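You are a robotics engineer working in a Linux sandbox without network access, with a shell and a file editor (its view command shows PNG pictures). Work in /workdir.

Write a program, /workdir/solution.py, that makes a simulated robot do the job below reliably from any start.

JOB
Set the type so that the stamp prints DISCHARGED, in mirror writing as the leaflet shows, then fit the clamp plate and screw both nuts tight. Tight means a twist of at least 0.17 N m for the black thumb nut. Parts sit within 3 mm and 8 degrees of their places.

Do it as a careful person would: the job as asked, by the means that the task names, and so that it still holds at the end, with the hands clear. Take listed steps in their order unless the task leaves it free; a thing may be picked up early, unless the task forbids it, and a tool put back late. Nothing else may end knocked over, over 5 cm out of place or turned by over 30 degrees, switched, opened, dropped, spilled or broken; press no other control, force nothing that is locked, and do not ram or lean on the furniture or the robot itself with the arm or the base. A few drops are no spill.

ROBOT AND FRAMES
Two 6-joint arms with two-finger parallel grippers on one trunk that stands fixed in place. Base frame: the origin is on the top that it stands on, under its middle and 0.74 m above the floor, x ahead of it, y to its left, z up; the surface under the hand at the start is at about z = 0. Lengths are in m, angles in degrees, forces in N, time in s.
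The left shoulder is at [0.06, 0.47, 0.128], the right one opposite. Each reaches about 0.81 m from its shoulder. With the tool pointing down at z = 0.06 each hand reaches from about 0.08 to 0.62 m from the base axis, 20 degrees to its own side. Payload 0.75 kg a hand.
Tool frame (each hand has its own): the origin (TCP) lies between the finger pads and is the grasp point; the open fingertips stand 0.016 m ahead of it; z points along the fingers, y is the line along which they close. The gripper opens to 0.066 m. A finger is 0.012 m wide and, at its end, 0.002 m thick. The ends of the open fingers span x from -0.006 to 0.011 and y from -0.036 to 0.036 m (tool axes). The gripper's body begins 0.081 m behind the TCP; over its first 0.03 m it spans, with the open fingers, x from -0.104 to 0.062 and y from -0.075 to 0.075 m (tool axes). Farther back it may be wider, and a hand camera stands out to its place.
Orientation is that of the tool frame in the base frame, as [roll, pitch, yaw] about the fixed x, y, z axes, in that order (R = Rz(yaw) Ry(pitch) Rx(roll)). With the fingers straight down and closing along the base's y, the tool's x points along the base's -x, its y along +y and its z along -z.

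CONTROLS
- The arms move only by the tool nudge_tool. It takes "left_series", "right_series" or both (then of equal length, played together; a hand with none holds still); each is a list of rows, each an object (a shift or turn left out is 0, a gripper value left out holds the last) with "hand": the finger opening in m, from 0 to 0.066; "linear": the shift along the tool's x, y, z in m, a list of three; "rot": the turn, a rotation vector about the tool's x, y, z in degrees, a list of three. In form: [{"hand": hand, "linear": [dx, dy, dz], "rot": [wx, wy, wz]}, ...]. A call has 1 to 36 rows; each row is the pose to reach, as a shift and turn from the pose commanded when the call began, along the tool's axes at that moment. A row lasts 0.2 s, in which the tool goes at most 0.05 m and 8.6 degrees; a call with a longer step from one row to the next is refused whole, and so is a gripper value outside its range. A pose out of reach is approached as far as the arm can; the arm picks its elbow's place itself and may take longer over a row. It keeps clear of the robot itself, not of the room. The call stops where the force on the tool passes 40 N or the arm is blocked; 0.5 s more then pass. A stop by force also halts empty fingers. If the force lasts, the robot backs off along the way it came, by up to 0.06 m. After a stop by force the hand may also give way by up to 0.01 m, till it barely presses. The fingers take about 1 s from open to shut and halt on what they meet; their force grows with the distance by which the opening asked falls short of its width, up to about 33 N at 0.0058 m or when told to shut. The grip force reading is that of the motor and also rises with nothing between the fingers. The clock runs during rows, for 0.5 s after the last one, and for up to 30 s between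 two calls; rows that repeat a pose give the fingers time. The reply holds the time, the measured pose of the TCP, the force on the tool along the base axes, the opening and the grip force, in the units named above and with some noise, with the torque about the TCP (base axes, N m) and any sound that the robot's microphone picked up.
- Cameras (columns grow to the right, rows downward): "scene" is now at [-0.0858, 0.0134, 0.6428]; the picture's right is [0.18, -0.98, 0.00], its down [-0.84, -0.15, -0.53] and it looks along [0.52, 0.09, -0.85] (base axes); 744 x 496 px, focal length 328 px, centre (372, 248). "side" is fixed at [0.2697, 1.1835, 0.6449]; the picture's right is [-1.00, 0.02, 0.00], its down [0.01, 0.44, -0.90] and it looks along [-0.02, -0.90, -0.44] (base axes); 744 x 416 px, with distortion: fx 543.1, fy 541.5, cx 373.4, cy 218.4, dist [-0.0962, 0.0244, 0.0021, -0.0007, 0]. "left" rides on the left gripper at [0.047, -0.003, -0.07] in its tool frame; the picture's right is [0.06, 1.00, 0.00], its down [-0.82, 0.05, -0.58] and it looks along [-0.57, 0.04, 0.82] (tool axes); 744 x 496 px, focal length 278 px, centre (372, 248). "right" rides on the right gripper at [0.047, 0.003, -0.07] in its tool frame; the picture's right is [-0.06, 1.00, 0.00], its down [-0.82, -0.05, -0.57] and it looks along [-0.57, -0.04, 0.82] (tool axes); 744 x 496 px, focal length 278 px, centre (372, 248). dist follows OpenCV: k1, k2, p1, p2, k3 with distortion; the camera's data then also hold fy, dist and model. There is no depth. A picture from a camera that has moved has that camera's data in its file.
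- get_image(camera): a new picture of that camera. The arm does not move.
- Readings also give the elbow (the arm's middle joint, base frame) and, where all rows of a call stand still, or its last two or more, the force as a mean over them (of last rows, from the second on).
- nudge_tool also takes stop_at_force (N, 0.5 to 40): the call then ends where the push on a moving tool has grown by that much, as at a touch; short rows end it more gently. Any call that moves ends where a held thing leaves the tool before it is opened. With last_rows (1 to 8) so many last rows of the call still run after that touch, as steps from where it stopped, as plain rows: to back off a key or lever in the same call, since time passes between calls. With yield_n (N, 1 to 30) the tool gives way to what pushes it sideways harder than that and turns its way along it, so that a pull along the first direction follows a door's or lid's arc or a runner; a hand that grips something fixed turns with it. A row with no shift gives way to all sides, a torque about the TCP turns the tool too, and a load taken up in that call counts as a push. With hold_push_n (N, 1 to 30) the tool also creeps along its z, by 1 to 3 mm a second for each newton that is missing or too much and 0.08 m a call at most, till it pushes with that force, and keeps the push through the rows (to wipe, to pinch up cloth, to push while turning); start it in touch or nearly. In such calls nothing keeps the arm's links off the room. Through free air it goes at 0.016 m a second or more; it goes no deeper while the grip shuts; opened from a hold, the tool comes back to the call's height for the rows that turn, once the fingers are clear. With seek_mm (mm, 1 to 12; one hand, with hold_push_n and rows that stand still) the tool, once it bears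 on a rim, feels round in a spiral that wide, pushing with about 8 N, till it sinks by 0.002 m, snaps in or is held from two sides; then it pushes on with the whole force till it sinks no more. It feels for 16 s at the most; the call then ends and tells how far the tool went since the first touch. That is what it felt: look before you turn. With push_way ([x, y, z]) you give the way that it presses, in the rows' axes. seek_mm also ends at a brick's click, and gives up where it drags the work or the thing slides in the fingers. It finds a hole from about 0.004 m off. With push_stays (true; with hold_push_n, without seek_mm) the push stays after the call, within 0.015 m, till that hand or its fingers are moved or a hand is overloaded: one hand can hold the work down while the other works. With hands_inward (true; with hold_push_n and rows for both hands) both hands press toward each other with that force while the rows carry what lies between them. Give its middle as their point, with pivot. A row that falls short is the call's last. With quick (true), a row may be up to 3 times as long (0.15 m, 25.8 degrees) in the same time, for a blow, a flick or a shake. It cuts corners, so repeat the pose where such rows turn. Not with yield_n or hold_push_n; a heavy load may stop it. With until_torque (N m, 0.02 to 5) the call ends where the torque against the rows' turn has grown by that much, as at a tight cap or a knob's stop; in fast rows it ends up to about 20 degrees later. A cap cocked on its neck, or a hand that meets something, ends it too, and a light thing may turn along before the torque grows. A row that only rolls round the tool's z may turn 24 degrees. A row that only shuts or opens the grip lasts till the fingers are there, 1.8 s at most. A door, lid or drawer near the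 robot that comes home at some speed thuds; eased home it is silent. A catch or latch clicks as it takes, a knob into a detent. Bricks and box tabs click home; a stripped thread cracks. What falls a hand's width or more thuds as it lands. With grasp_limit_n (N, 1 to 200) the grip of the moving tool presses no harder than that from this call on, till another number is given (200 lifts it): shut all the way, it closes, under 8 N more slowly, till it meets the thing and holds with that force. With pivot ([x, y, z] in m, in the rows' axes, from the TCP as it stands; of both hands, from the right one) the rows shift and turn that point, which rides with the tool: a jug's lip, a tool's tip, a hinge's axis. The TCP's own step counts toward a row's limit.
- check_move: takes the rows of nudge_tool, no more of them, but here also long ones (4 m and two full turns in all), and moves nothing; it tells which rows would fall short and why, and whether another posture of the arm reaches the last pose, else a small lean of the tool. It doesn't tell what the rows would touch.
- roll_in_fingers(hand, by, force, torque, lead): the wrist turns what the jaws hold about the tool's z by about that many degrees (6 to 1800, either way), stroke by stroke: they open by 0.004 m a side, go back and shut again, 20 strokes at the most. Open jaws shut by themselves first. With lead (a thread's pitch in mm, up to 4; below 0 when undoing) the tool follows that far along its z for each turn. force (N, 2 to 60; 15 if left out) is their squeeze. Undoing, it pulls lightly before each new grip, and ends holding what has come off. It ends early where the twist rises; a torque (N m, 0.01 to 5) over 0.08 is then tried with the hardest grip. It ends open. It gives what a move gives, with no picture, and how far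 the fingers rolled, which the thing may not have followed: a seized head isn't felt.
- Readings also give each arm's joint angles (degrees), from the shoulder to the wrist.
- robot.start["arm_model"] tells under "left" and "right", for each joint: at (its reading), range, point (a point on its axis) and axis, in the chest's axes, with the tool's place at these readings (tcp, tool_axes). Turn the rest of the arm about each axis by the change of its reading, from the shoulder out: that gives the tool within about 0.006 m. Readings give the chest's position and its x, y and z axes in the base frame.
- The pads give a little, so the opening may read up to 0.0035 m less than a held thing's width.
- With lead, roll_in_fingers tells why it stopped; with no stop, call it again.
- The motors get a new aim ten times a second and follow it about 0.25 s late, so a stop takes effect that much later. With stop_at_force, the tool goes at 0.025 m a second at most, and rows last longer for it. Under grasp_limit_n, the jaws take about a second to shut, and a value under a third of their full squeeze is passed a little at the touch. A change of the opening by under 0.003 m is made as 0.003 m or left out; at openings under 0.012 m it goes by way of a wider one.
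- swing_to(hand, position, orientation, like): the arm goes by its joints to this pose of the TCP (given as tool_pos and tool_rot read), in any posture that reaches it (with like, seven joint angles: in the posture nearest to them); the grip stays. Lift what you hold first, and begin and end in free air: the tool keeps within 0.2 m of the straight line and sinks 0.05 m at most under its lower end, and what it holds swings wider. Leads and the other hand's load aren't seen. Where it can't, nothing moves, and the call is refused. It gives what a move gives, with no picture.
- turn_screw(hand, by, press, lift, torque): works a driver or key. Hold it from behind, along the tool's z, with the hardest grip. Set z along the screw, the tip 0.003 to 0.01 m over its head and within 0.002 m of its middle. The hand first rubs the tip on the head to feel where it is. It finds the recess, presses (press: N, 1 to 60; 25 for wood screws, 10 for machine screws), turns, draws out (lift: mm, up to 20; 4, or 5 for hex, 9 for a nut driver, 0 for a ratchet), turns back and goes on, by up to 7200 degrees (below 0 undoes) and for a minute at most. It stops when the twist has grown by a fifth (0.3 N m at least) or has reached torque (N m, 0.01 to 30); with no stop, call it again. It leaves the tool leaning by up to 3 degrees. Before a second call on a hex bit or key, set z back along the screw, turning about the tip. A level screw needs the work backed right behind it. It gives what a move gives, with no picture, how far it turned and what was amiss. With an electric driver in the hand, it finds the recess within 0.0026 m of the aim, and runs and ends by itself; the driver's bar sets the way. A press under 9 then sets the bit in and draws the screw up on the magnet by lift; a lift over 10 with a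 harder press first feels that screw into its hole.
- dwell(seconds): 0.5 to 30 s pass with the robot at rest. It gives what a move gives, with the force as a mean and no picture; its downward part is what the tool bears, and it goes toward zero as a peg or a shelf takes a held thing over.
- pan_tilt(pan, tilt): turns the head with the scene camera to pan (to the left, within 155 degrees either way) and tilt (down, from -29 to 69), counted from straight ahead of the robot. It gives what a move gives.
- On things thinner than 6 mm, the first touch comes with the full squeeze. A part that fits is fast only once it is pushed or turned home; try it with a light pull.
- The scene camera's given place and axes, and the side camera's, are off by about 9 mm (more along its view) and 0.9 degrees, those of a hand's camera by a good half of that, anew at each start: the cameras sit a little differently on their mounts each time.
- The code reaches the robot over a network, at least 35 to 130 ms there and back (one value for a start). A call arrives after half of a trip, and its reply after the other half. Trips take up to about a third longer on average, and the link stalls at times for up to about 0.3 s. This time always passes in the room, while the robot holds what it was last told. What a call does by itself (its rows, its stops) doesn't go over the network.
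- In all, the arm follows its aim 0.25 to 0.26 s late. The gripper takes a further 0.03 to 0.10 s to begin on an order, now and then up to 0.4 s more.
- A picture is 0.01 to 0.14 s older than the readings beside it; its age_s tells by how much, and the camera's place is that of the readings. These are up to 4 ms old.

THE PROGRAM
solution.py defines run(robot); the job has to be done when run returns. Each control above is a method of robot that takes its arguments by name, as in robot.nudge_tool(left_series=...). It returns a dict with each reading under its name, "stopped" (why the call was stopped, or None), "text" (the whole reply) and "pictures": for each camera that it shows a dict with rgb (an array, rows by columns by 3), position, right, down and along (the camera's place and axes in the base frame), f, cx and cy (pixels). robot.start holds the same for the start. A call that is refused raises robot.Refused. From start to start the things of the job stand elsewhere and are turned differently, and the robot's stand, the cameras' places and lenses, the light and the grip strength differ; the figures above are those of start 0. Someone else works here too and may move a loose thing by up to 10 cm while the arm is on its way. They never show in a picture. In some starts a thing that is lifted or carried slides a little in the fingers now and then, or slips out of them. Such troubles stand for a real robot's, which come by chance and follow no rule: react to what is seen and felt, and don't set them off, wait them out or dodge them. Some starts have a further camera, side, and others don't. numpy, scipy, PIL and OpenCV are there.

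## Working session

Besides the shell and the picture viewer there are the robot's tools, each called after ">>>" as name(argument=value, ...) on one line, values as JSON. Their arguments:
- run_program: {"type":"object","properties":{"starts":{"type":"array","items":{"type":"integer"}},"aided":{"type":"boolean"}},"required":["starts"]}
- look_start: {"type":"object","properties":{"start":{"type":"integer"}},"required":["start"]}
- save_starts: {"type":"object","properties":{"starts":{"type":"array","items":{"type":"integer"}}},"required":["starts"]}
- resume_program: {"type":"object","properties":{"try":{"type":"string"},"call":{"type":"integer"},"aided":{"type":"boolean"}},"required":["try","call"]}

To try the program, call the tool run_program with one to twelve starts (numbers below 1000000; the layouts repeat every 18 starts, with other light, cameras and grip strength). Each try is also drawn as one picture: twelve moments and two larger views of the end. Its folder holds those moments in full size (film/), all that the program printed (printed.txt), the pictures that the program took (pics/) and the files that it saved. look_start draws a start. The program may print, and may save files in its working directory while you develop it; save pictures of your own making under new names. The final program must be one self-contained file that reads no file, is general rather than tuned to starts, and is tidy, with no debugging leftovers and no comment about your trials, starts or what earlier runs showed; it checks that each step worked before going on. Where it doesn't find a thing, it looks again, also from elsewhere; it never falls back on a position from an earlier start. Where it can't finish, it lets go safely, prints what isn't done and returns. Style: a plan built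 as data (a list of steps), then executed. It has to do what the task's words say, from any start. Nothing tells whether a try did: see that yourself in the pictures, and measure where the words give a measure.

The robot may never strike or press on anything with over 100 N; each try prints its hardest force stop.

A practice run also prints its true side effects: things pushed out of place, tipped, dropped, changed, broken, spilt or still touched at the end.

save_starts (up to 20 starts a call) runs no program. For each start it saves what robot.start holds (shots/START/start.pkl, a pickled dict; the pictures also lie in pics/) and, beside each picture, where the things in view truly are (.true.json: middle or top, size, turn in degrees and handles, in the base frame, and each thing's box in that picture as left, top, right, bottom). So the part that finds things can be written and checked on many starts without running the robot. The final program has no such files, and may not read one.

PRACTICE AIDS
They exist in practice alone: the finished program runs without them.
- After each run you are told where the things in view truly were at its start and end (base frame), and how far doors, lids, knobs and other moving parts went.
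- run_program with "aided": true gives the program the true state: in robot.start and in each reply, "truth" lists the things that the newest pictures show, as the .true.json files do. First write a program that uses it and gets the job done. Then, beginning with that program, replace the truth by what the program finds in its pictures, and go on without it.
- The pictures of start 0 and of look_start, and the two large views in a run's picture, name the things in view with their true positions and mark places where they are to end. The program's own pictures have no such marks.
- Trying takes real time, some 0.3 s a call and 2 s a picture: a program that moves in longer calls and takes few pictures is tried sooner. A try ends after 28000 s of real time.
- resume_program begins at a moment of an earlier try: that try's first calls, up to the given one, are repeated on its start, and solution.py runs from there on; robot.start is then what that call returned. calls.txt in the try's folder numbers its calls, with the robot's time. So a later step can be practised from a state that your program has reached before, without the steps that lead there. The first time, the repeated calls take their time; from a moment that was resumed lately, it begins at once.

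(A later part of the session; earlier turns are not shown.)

```bash
cd /workdir; ls; wc -l src/* tools/*; cat src/kin0.py src/arm0.py
```

```text
pics
runs
shots
solution.py
src
start0
tools
v
      0 src/__pycache__
     45 src/arm0.py
     37 src/kin0.py
    144 src/vis0.py
     17 tools/mont.py
     23 tools/plot.py
    266 total
import numpy as np
from scipy.spatial.transform import Rotation as Rot
def pose(p=(0,0,0),R=None):
    T=np.eye(4); T[:3,3]=p
    if R is not None: T[:3,:3]=R
    return T
def rv(v): return Rot.from_rotvec(v).as_matrix()
def rz(d): return rv([0,0,np.radians(d)])
def ry(d): return rv([0,np.radians(d),0])
def rx(d): return rv([np.radians(d),0,0])
DOWN=np.diag([-1.,1,-1])
inv=np.linalg.inv
def read(r,h): return pose(r[h+'_tool_pos'],Rot.from_euler('xyz',r[h+'_tool_rot'],degrees=True).as_matrix())
J=[0,1,3,4,5,6]
class Kin:
    def __init__(s,start,h):
        m=start['arm_model'][h]
        s.q0=np.radians(np.array(m['at'])[J]); s.pt=np.array(m['point'])[J]+[0,0,.128]; s.ax=np.array(m['axis'])[J]; s.ax/=np.linalg.norm(s.ax,axis=1)[:,None]
        s.T0=pose(np.array(m['tcp'])+[0,0,.128],Rot.from_matrix(np.array(m['tool_axes']).T).as_matrix())
    def fk(s,q,jac=False):
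        T=np.eye(4); A=[];P=[]
        for i in range(6):
            A.append(T[:3,:3]@s.ax[i]); P.append(T[:3,:3]@s.pt[i]+T[:3,3])
            R=rv(s.ax[i]*(q[i]-s.q0[i])); T=T@pose(s.pt[i]-R@s.pt[i],R)
        T=T@s.T0
        if not jac: return T
        A=np.array(A);P=np.array(P)
        return T,np.vstack([np.cross(A,T[:3,3]-P).T,A.T])
    def ik(s,T,q):
        q=np.array(q,float)
        for _ in range(30):
            F,Jm=s.fk(q,True)
            e=np.r_[T[:3,3]-F[:3,3],Rot.from_matrix(T[:3,:3]@F[:3,:3].T).as_rotvec()]
            d=np.linalg.solve(Jm.T@Jm+1e-8*np.eye(6),Jm.T@e); q+=d*min(1,.4/max(1e-9,abs(d).max()))
            if abs(d).max()<1e-7: break
        return q
def qread(r,h): return np.radians(np.array(r[h+'_joint angles'])[J])
from kin0 import *
import pickle
class Arm:
    def __init__(s,robot,h,log):
        s.robot=robot; s.h=h; s.K=Kin(robot.start,h); s.log=log
        s.r=robot.start; s.upd(robot.start)
        T=read(robot.start,h); T[2,3]+=0.02
        s.upd(robot.swing_to(hand=h,position=list(T[:3,3]),orientation=list(Rot.from_matrix(T[:3,:3]).as_euler('xyz',degrees=True))))
        s.cmd=T; s.qc=s.K.ik(T,s.q); s.open=0.066
    def upd(s,r):
        s.r=r; s.T=read(r,s.h); s.q=s.K.ik(s.T,qread(r,s.h))
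    def band(s,q):
        T=s.K.fk(q); reach=np.hypot(*(T[:2,3]-s.K.pt[0][:2]))
        return np.radians([0,2.3*reach-.1,.55,0,0,0]),np.radians([.3,.1+1.4*reach,.5,.18,.2,.38])
    def play(s,qs,hand=None,**kw):
        for i in range(0,len(qs),36):
            rows=[]
            for q in qs[i:i+36]:
                N=s.K.fk(q); D=inv(s.cmd)@N
                rows.append({'linear':list(D[:3,3]),'rot':list(np.degrees(Rot.from_matrix(D[:3,:3]).as_rotvec()))})
                if hand is not None: rows[-1]['hand']=hand
            q0=s.q
            r=s.robot.nudge_tool(**{s.h+'_series':rows},**kw); s.cmd=N; s.qc=q; s.upd(r)
            s.log.append(dict(kind='move',h=s.h,q0=q0,qc=q,q=s.q,t=r['t'],stopped=r['stopped'],qj=qread(r,s.h)))
            if r['stopped']: print('STOP',r['stopped'])
        return r
    def solve(s,T):
        p=T[:3,3]-s.K.pt[0]; az=np.arctan2(p[1],p[0])*s.K.ax[0][2]
        q=s.K.ik(T,[az,.3,1.4,0,1.3,0])
        q[5]=(q[5]+np.pi)%(2*np.pi)-np.pi
        return q
    def goto(s,T,hand=None,step=0.03):
        q=s.solve(T); q[5]=np.clip(q[5],-3.0,3.0)
        c,w=s.band(q); qc=q-c+np.sign(q-s.q)*w*(abs(q-s.q)>0.002)
        n=1
        while True:
            qs=[s.qc+(qc-s.qc)*(i/n) for i in range(n+1)]; Ts=[s.K.fk(x) for x in qs]
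            if all(np.linalg.norm(a[:3,3]-b[:3,3])<step and Rot.from_matrix(a[:3,:3].T@b[:3,:3]).magnitude()<0.14 for a,b in zip(Ts,Ts[1:])): break
            n+=1+n//8
        qs=qs[1:]
        if hand is not None and hand!=s.open: qs+=[qs[-1]]*max(0,6-len(qs)); s.open=hand
        return s.play(qs,hand)
    def look(s,tag=''):
        r=s.robot.get_image(camera=s.h)
        s.log.append(dict(kind='pic',h=s.h,tag=tag,pic=r['pictures'][s.h],T=s.T,q=s.q,qc=s.qc,w=s.r[s.h+'_gripper_width'],truth=r.get('truth')))wc: src/__pycache__: Is a directory
```

```bash
cd /workdir; cat src/vis0.py; cat solution.py; ls /tmp/*.py /tmp/*.pkl
```

```text
from kin0 import *
import cv2,pickle
def campose(p):
    R=Rot.from_matrix(np.c_[p['right'],p['down'],p['along']]).as_matrix(); return pose(p['position'],R)
def proj(C,f,P,c=(371.5,247.5)):
    X=(np.asarray(P)-C[:3,3])@C[:3,:3]; return X[...,:2]/X[...,2:]*f+c
def rect(rgb,C,f,z,x0,x1,y0,y1,s):
    xs=np.arange(x1,x0,-1/s); ys=np.arange(y1,y0,-1/s)
    X,Y=np.meshgrid(xs,ys,indexing='ij'); uv=proj(C,f,np.dstack([X,Y,np.full_like(X,z)])).astype(np.float32)
    return cv2.remap(rgb,uv[...,0],uv[...,1],cv2.INTER_CUBIC)
def load(d):
    L=pickle.load(open(f'/workdir/runs/{d}/log.pkl','rb')); return L[0],[l for l in L if l['kind']=='pic'],L

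def box(x0,x1,y0,y1,z0,z1,mat=1): return [min(x0,x1),min(y0,y1),z0,max(x0,x1),max(y0,y1),z1,mat]
G=dict(bx=.135,by=.33,rim=.006,pox=.0155,poy=.010,pix=.0125,piy=.007,ph=.012,
  cx=.027,cy0=.072,cy1=.118,cz=.064,cwx=.022,cwy=.113,cz0=.056,
  hx=.021,hy=.112,hz=.064,sx=.019,sy=.110,sz=.068,rxo=.0148,rxi=.0118,ry=.070,rz=.076,pitch=.0135,dt=.0006,dz=.076,
  sty=.098,cr=.008,colz=.077,sr=.003,stz=.095)
def board_boxes(g):
    g=type('G',(),g)
    B=[box(.02-g.bx,.02+g.bx,-g.by,g.by,0,.0099,1),box(.02-g.bx+g.rim,.02+g.bx-g.rim,-g.by+g.rim,g.by-g.rim,.009,.01,2)]
    for s in (1,-1):
        for x in (.045,-.055):
            for y in (.18*s,.235*s,.29*s):
                for t in (1,-1):
                    B+=[box(x+t*g.pix,x+t*g.pox,y-g.poy,y+g.poy,.01,g.ph),box(x-g.pix,x+g.pix,y+t*g.piy,y+t*g.poy,.01,g.ph)]
        B+=[box(-g.cx,g.cx,s*g.cy0,s*g.cy1,.01,g.cz0),box(-g.cwx,g.cwx,s*g.cwy,s*g.cy1,g.cz0,g.cz)]
        B+=[box(t*g.cwx,t*g.cx,s*g.cy0,s*g.cy1,g.cz0,g.cz) for t in (1,-1)]
        B+=[box(s*g.rxi,s*g.rxo,-g.ry,g.ry,g.sz,g.rz,4)]
    B+=[box(-g.hx,g.hx,-g.hy,g.hy,g.cz0,g.hz,3),box(-g.sx,g.sx,-g.sy,g.sy,g.hz,g.sz,5)]
    B+=[box(-g.rxi,g.rxi,k*g.pitch-g.dt,k*g.pitch+g.dt,g.sz,g.dz,6) for k in range(-5,6)]
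    rings=[(0,s*g.sty,z,r) for s in (1,-1) for z,r in ((g.colz,g.cr),(g.stz,g.sr))]
    return np.array(B),rings
class Solid:
    def __init__(s,B,rings=(),step=.003,like=None):
        s.B=B; P=[];Tn=[];I=[];s.n=[] ; k=0
        for bi,b in enumerate(B):
            for a in range(3):
                u,v=(a+1)%3,(a+2)%3
                L=b[3+a]-b[a]; n=max(1,int(L/(step if L<.2 else step*2))) if like is None else like.n[k]; s.n.append(n); k+=1
                for i in (0,3):
                    for j in (0,3):
                        p=np.zeros((n,3)); p[:,a]=b[a]+(np.arange(n)+.5)/n*L; p[:,u]=b[u+i]; p[:,v]=b[v+j]
                        P.append(p); Tn.append(np.tile(np.eye(3)[a],(n,1))); I+=[bi]*n
        P=np.vstack(P);Tn=np.vstack(Tn);I=np.array(I)
        if like is None:
            u=np.roll(Tn,1,1)*3e-4; v=np.roll(Tn,2,1)*3e-4
            m=np.array([s.material(P+a*u+b*v) for a,b in ((1,1),(1,-1),(-1,-1),(-1,1))]).T
            full=(m>0).sum(1); srt=np.sort(m,1)
            s.keep=(full==1)|(full==3)|((full==2)&(srt[:,2]!=srt[:,3]))
            _,first=np.unique(np.round(P/8e-4),axis=0,return_index=True); s.keep&=np.isin(np.arange(len(P)),first)
            s.keep&=(B[I,4]-B[I,1]>0)&~((Tn[:,2]==1)&(B[I,5]-B[I,2]<.004))
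        else: s.keep=like.keep
        P,Tn,I=P[s.keep],Tn[s.keep],I[s.keep]
        for k,(x,y,z,r) in enumerate(rings):
            a=np.arange(12)*np.pi/6; c,n=np.cos(a),np.sin(a)
            P=np.vstack([P,np.c_[x+r*c,y+r*n,z+0*a]]); Tn=np.vstack([Tn,np.c_[-n,c,0*a]]); I=np.r_[I,[-1-k]*12]
        s.P,s.Tn,s.I=P,Tn,I
    def material(s,P):
        ins=((P[:,None]>s.B[:,:3])&(P[:,None]<s.B[:,3:6])).all(2)
        return (ins*s.B[:,6]).max(1)
    def hides(s,eye,P):
        d=eye-P; d=np.where(abs(d)<1e-9,1e-9,d)
        a=(s.B[:,:3]+5e-5-P[:,None])/d[:,None]; b=(s.B[:,3:6]-5e-5-P[:,None])/d[:,None]
        lo=np.minimum(a,b).max(2); hi=np.maximum(a,b).min(2)
        return ((lo<hi)&(hi>0)&(lo<1)).any(1)
class Pic:
    def __init__(s,p,w=None):
        s.rgb=p['rgb']; s.f=p['f']; s.C=campose(p)
        im=cv2.GaussianBlur(s.rgb.astype(np.float32),(0,0),.7)
        y=im.mean(2,keepdims=True); im=y+2*(im-y)
        s.gx=cv2.Sobel(im,-1,1,0,ksize=1)/2; s.gy=cv2.Sobel(im,-1,0,1,ksize=1)/2
        s.free=np.ones(s.rgb.shape[:2],bool)
        if w is not None:
            m=np.zeros(s.rgb.shape[:2],np.uint8)
            dark=cv2.morphologyEx((s.rgb.max(2)<60).astype(np.uint8),cv2.MORPH_OPEN,np.ones((3,3)));dark[:170]=0
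            m=cv2.dilate(dark,np.ones((9,9))); m[225:,:250]=1; m[235:,500:]=1; m[400:]=1
            s.free=m==0
    def peaks(s,uv,n,R,K=4,L=2):
        st=np.arange(-R,R+.01,.5 if R<8 else 1); ts=np.arange(-L,L+.1,max(L/2,1)) if L else np.zeros(1)
        t=np.c_[-n[:,1],n[:,0]]
        X=(uv[:,None,None]+st[None,:,None,None]*n[:,None,None]+ts[None,None,:,None]*t[:,None,None]).astype(np.float32).reshape(len(uv),-1,2)
        gx,gy=[cv2.remap(g,X,None,cv2.INTER_LINEAR).reshape(len(uv),len(st),len(ts),3).mean(2) for g in (s.gx,s.gy)]
        dn=np.sqrt(((gx*n[:,0,None,None]+gy*n[:,1,None,None])**2).mean(2)); dt=np.sqrt(((gx*t[:,0,None,None]+gy*t[:,1,None,None])**2).mean(2))
        a,b,c=dn[:,:-2],dn[:,1:-1],dn[:,2:]
        v=np.where((b>a)&(b>=c),np.maximum(b-1.5*dt[:,1:-1],0),0)
        pos=st[1:-1]+(st[1]-st[0])*.5*(a-c)/np.minimum(a-2*b+c,-1e-6)
        k=np.argsort(-v,1)[:,:K]; v=np.take_along_axis(v,k,1); pos=np.where(v>0,np.take_along_axis(pos,k,1),0)
        return pos,v**2/(v**2+36)*np.sqrt(v/(v[:,:1]+1e-6))
def seen(S,pic,C):
    X=(S.P-C[:3,3])@C[:3,:3]; ok=X[:,2]>.02; uv=X[:,:2]/np.maximum(X[:,2:],.01)*pic.f+(371.5,247.5)
    ok&=(uv[:,0]>4)&(uv[:,0]<739)&(uv[:,1]>4)&(uv[:,1]<491)
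    i=np.nonzero(ok)[0]; i=i[pic.free[uv[i,1].astype(int),uv[i,0].astype(int)]]
    i=i[~S.hides(C[:3,3],S.P[i])]
    t=proj(C,pic.f,S.P[i]+S.Tn[i]*1e-3)-uv[i]; l=np.linalg.norm(t,axis=1); t/=l[:,None]
    good=l*X[i,2]/pic.f/1e-3>.3
    i=i[good]; t=t[good]
    _,first=np.unique(np.c_[np.round(uv[i]@[[1,0],[0,1]]*[1,1]/2.),np.round(abs(t[:,0])*1.5)],axis=0,return_index=True)
    return i[first],uv[i][first],np.c_[t[:,1],-t[:,0]][first]
def jac(C,f,P,n):
    X=(P-C[:3,3])@C[:3,:3]; z=X[:,2:]
    g=f/z*np.c_[n,-(n*X[:,:2]).sum(1)/z[:,0]]
    return np.c_[-g,np.cross(g,X)]
def log6(D): return np.r_[D[:3,3],Rot.from_matrix(D[:3,:3]).as_rotvec()]
def exp6(x): return pose(x[:3],rv(x[3:]))
def fit(S,pic,C,info,sched=((12,5),(8,3),(4,1.5),(3,.8),(3,.6)),C0=None):
    C0=C if C0 is None else C0
    for R,sig in sched:
        i,uv,n=seen(S,pic,C)
        if len(i)<10: return C,0,None
        pos,v=pic.peaks(uv,n,R); Jm=jac(C,pic.f,S.P[i],n); x=np.zeros(6); x0=log6(inv(C)@C0)
        for it in range(8):
            r=pos-(Jm@x)[:,None]; w=v*np.exp(-.5*(r/sig)**2); w/=w.sum(1,keepdims=True)+.15
            W=w.sum(1); tgt=(w*pos).sum(1); k=.1/sig**2
            H=Jm.T@(Jm*W[:,None])*k; x=np.linalg.solve(H+info,Jm.T@tgt*k+info@x0)
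        C=C@exp6(x)
    return C,W.mean(),H
def lock(S,pic,C,Rmax=48):
    best=(-1,C)
    mags=[]
    for a in np.arange(8)*np.pi/8:
        dn=np.sqrt(((pic.gx*np.cos(a)+pic.gy*np.sin(a))**2).mean(2)); dt=np.sqrt(((-pic.gx*np.sin(a)+pic.gy*np.cos(a))**2).mean(2))
        v=np.maximum(dn-1.5*dt,0); v=v**2/(v**2+36)*pic.free
        v=cv2.GaussianBlur(v,(0,0),2)-cv2.GaussianBlur(v,(0,0),8)
        mags.append(cv2.copyMakeBorder(v[::2,::2],*[Rmax//2+1]*4,cv2.BORDER_CONSTANT))
    mags=np.array(mags,np.float32); out=[]; r=Rmax//2+1
    W=np.lib.stride_tricks.sliding_window_view(mags,(2*r+1,2*r+1),(1,2))
    for roll in np.radians([-6,-4,-2,0,2,4,6]):
        for dz in (-.015,0,.015):
            C1=C@exp6([0,0,dz,0,0,roll]); i,uv,n=seen(S,pic,C1); k=slice(None,None,max(1,len(i)//400))
            o=np.round(np.arctan2(n[k,1],n[k,0])/np.pi*8).astype(int)%8; p=np.round(uv[k]/2).astype(int)
            sc=W[o,p[:,1],p[:,0]].mean(0); y,x=np.unravel_index(sc.argmax(),sc.shape)
            out.append((sc.max(),C1@exp6([0,0,0,2*(y-r)/pic.f*.85,-2*(x-r)/pic.f*.85,0])))
    out.sort(key=lambda a:-a[0])
    info=np.diag([1/.02**2]*3+[1/.1**2]*3)
    res=[fit(S,pic,c,info,((16,6),(12,4),(8,3),(4,1.5),(3,.8),(3,.6)),C0=C) for _,c in out[:4]]
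    return max(res,key=lambda a:a[1])
def draw(S,pic,C,s=2,crop=None,im=None,col=(255,0,255)):
    if im is None: im=cv2.resize(pic.rgb[...,::-1],None,fx=s,fy=s,interpolation=cv2.INTER_CUBIC)
    i,uv,n=seen(S,pic,C)
    for p in uv: cv2.circle(im,tuple(np.round(((p+.5)*s-.5)*16).astype(int).tolist()),12,col,-1,cv2.LINE_AA,4)
    if crop: im=im[crop[1]*s:crop[3]*s,crop[0]*s:crop[2]*s]
    return im
G.update(rim=.0075,pox=.0146,poy=.0091,pix=.0119,piy=.0064,ph=.013,cx=.0298,cy0=.0732,cy1=.1167,cz=.0637,cwx=.0217,cwy=.1127,cz0=.056,hx=.0207,hy=.1118,hz=.066,sx=.0188,sy=.1097,sz=.0718,rxo=.0156,rxi=.0118,ry=.070,rz=.0802,pitch=.01348,dt=.00065,dz=.0798,sty=.098,cr=.0079,colz=.0812,sr=.002)
import sys; sys.path.insert(0,'/workdir/src')
from arm0 import *
def run(robot):
    log=[]; rng=np.random.default_rng(0)
    th=robot.start['truth']
    H=np.array([t for t in th if t['name']=='brass clamp plate'][0]['centre'])*[1,1,0]-[.11,0,0]
    log.append(dict(kind='start',H=H,start={k:v for k,v in robot.start.items()}))
    A={h:Arm(robot,h,log) for h in ('left','right')}
    try:
      for h,sg in (('left',1),('right',-1)):
        A[h].goto(pose([.27,.36*sg,.27],rz(0)@DOWN))
      r=robot.get_image(camera='scene'); log.append(dict(kind='scene',pic=r['pictures']['scene'],truth=r['truth'])); th=r['truth']
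      for h,sg in (('left',1),('right',-1)):
        a=A[h]
        def view(p,yaw,pitch=0,hand=None,tag=''):
            a.goto(pose(H+p,rz(yaw)@DOWN@ry(pitch)),hand); a.look(tag)
        for p,yaw,pitch in [([.0,.24*sg,.22],-90*sg,0),([.0,.12*sg,.22],-90*sg,0),([0.0,.1*sg,.18],-90*sg,15),([0.0,.22*sg,.16],0,0),([0.08,.25*sg,.14],0,0),([-0.02,.3*sg,.14],0,0),([-0.02,.3*sg,.14],90*sg,0),([0.02,.22*sg,.14],150*sg,0),([0.03,.0,.17],0,0),([-0.03,.0,.17],0,0),([0,0,.17],90,0)]:
            view(np.array(p),yaw,pitch,tag='survey')
        for y in (-.06,0,.06):
            view(np.array([0,y,.135]),-90,hand=.017,tag='holder'); view(np.array([0,y,.118]),-90,tag='holder')
        view(np.array([0,.095*sg,.135]),-90*sg,hand=.026,tag='stud'); view(np.array([0,.095*sg,.135]),0,tag='stud')
        view(np.array([0,.15*sg,.15]),0,hand=.034,tag='survey')
        n=0
        for t in th:
            c=np.array(t['centre'])-H
            if ('slug' in t['name'] or 'nut' in t['name']) and c[1]*sg>0.16 and np.hypot(t['centre'][0]-.06,abs(t['centre'][1])-.47)>0.2:
                yaw=t['yaw']
                j=a.solve(pose(H+[c[0],c[1],.1],rz(yaw)@DOWN))
                if abs(j[5])>2.6: yaw+=180
                view(np.array([c[0],c[1],.11]),yaw,tag='high '+t['name']); view(np.array([c[0],c[1],.072]),yaw,tag='low '+t['name'])
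                a.goto(pose(H+[c[0],c[1],.12],rz(yaw)@DOWN))
        a.goto(pose([.27,.36*sg,.27],rz(0)@DOWN),hand=0.0); a.look('shut')
    finally:
      pickle.dump(log,open('log.pkl','wb'))
/tmp/ba.py
/tmp/ba2.py
/tmp/fing.pkl
/tmp/fing.py
/tmp/kf.py
/tmp/kf2.py
/tmp/l.py
/tmp/p1.pkl
/tmp/p2.pkl
/tmp/poses.py
/tmp/sweep.py
/tmp/t.py
/tmp/v.py
/tmp/views.pkl
```

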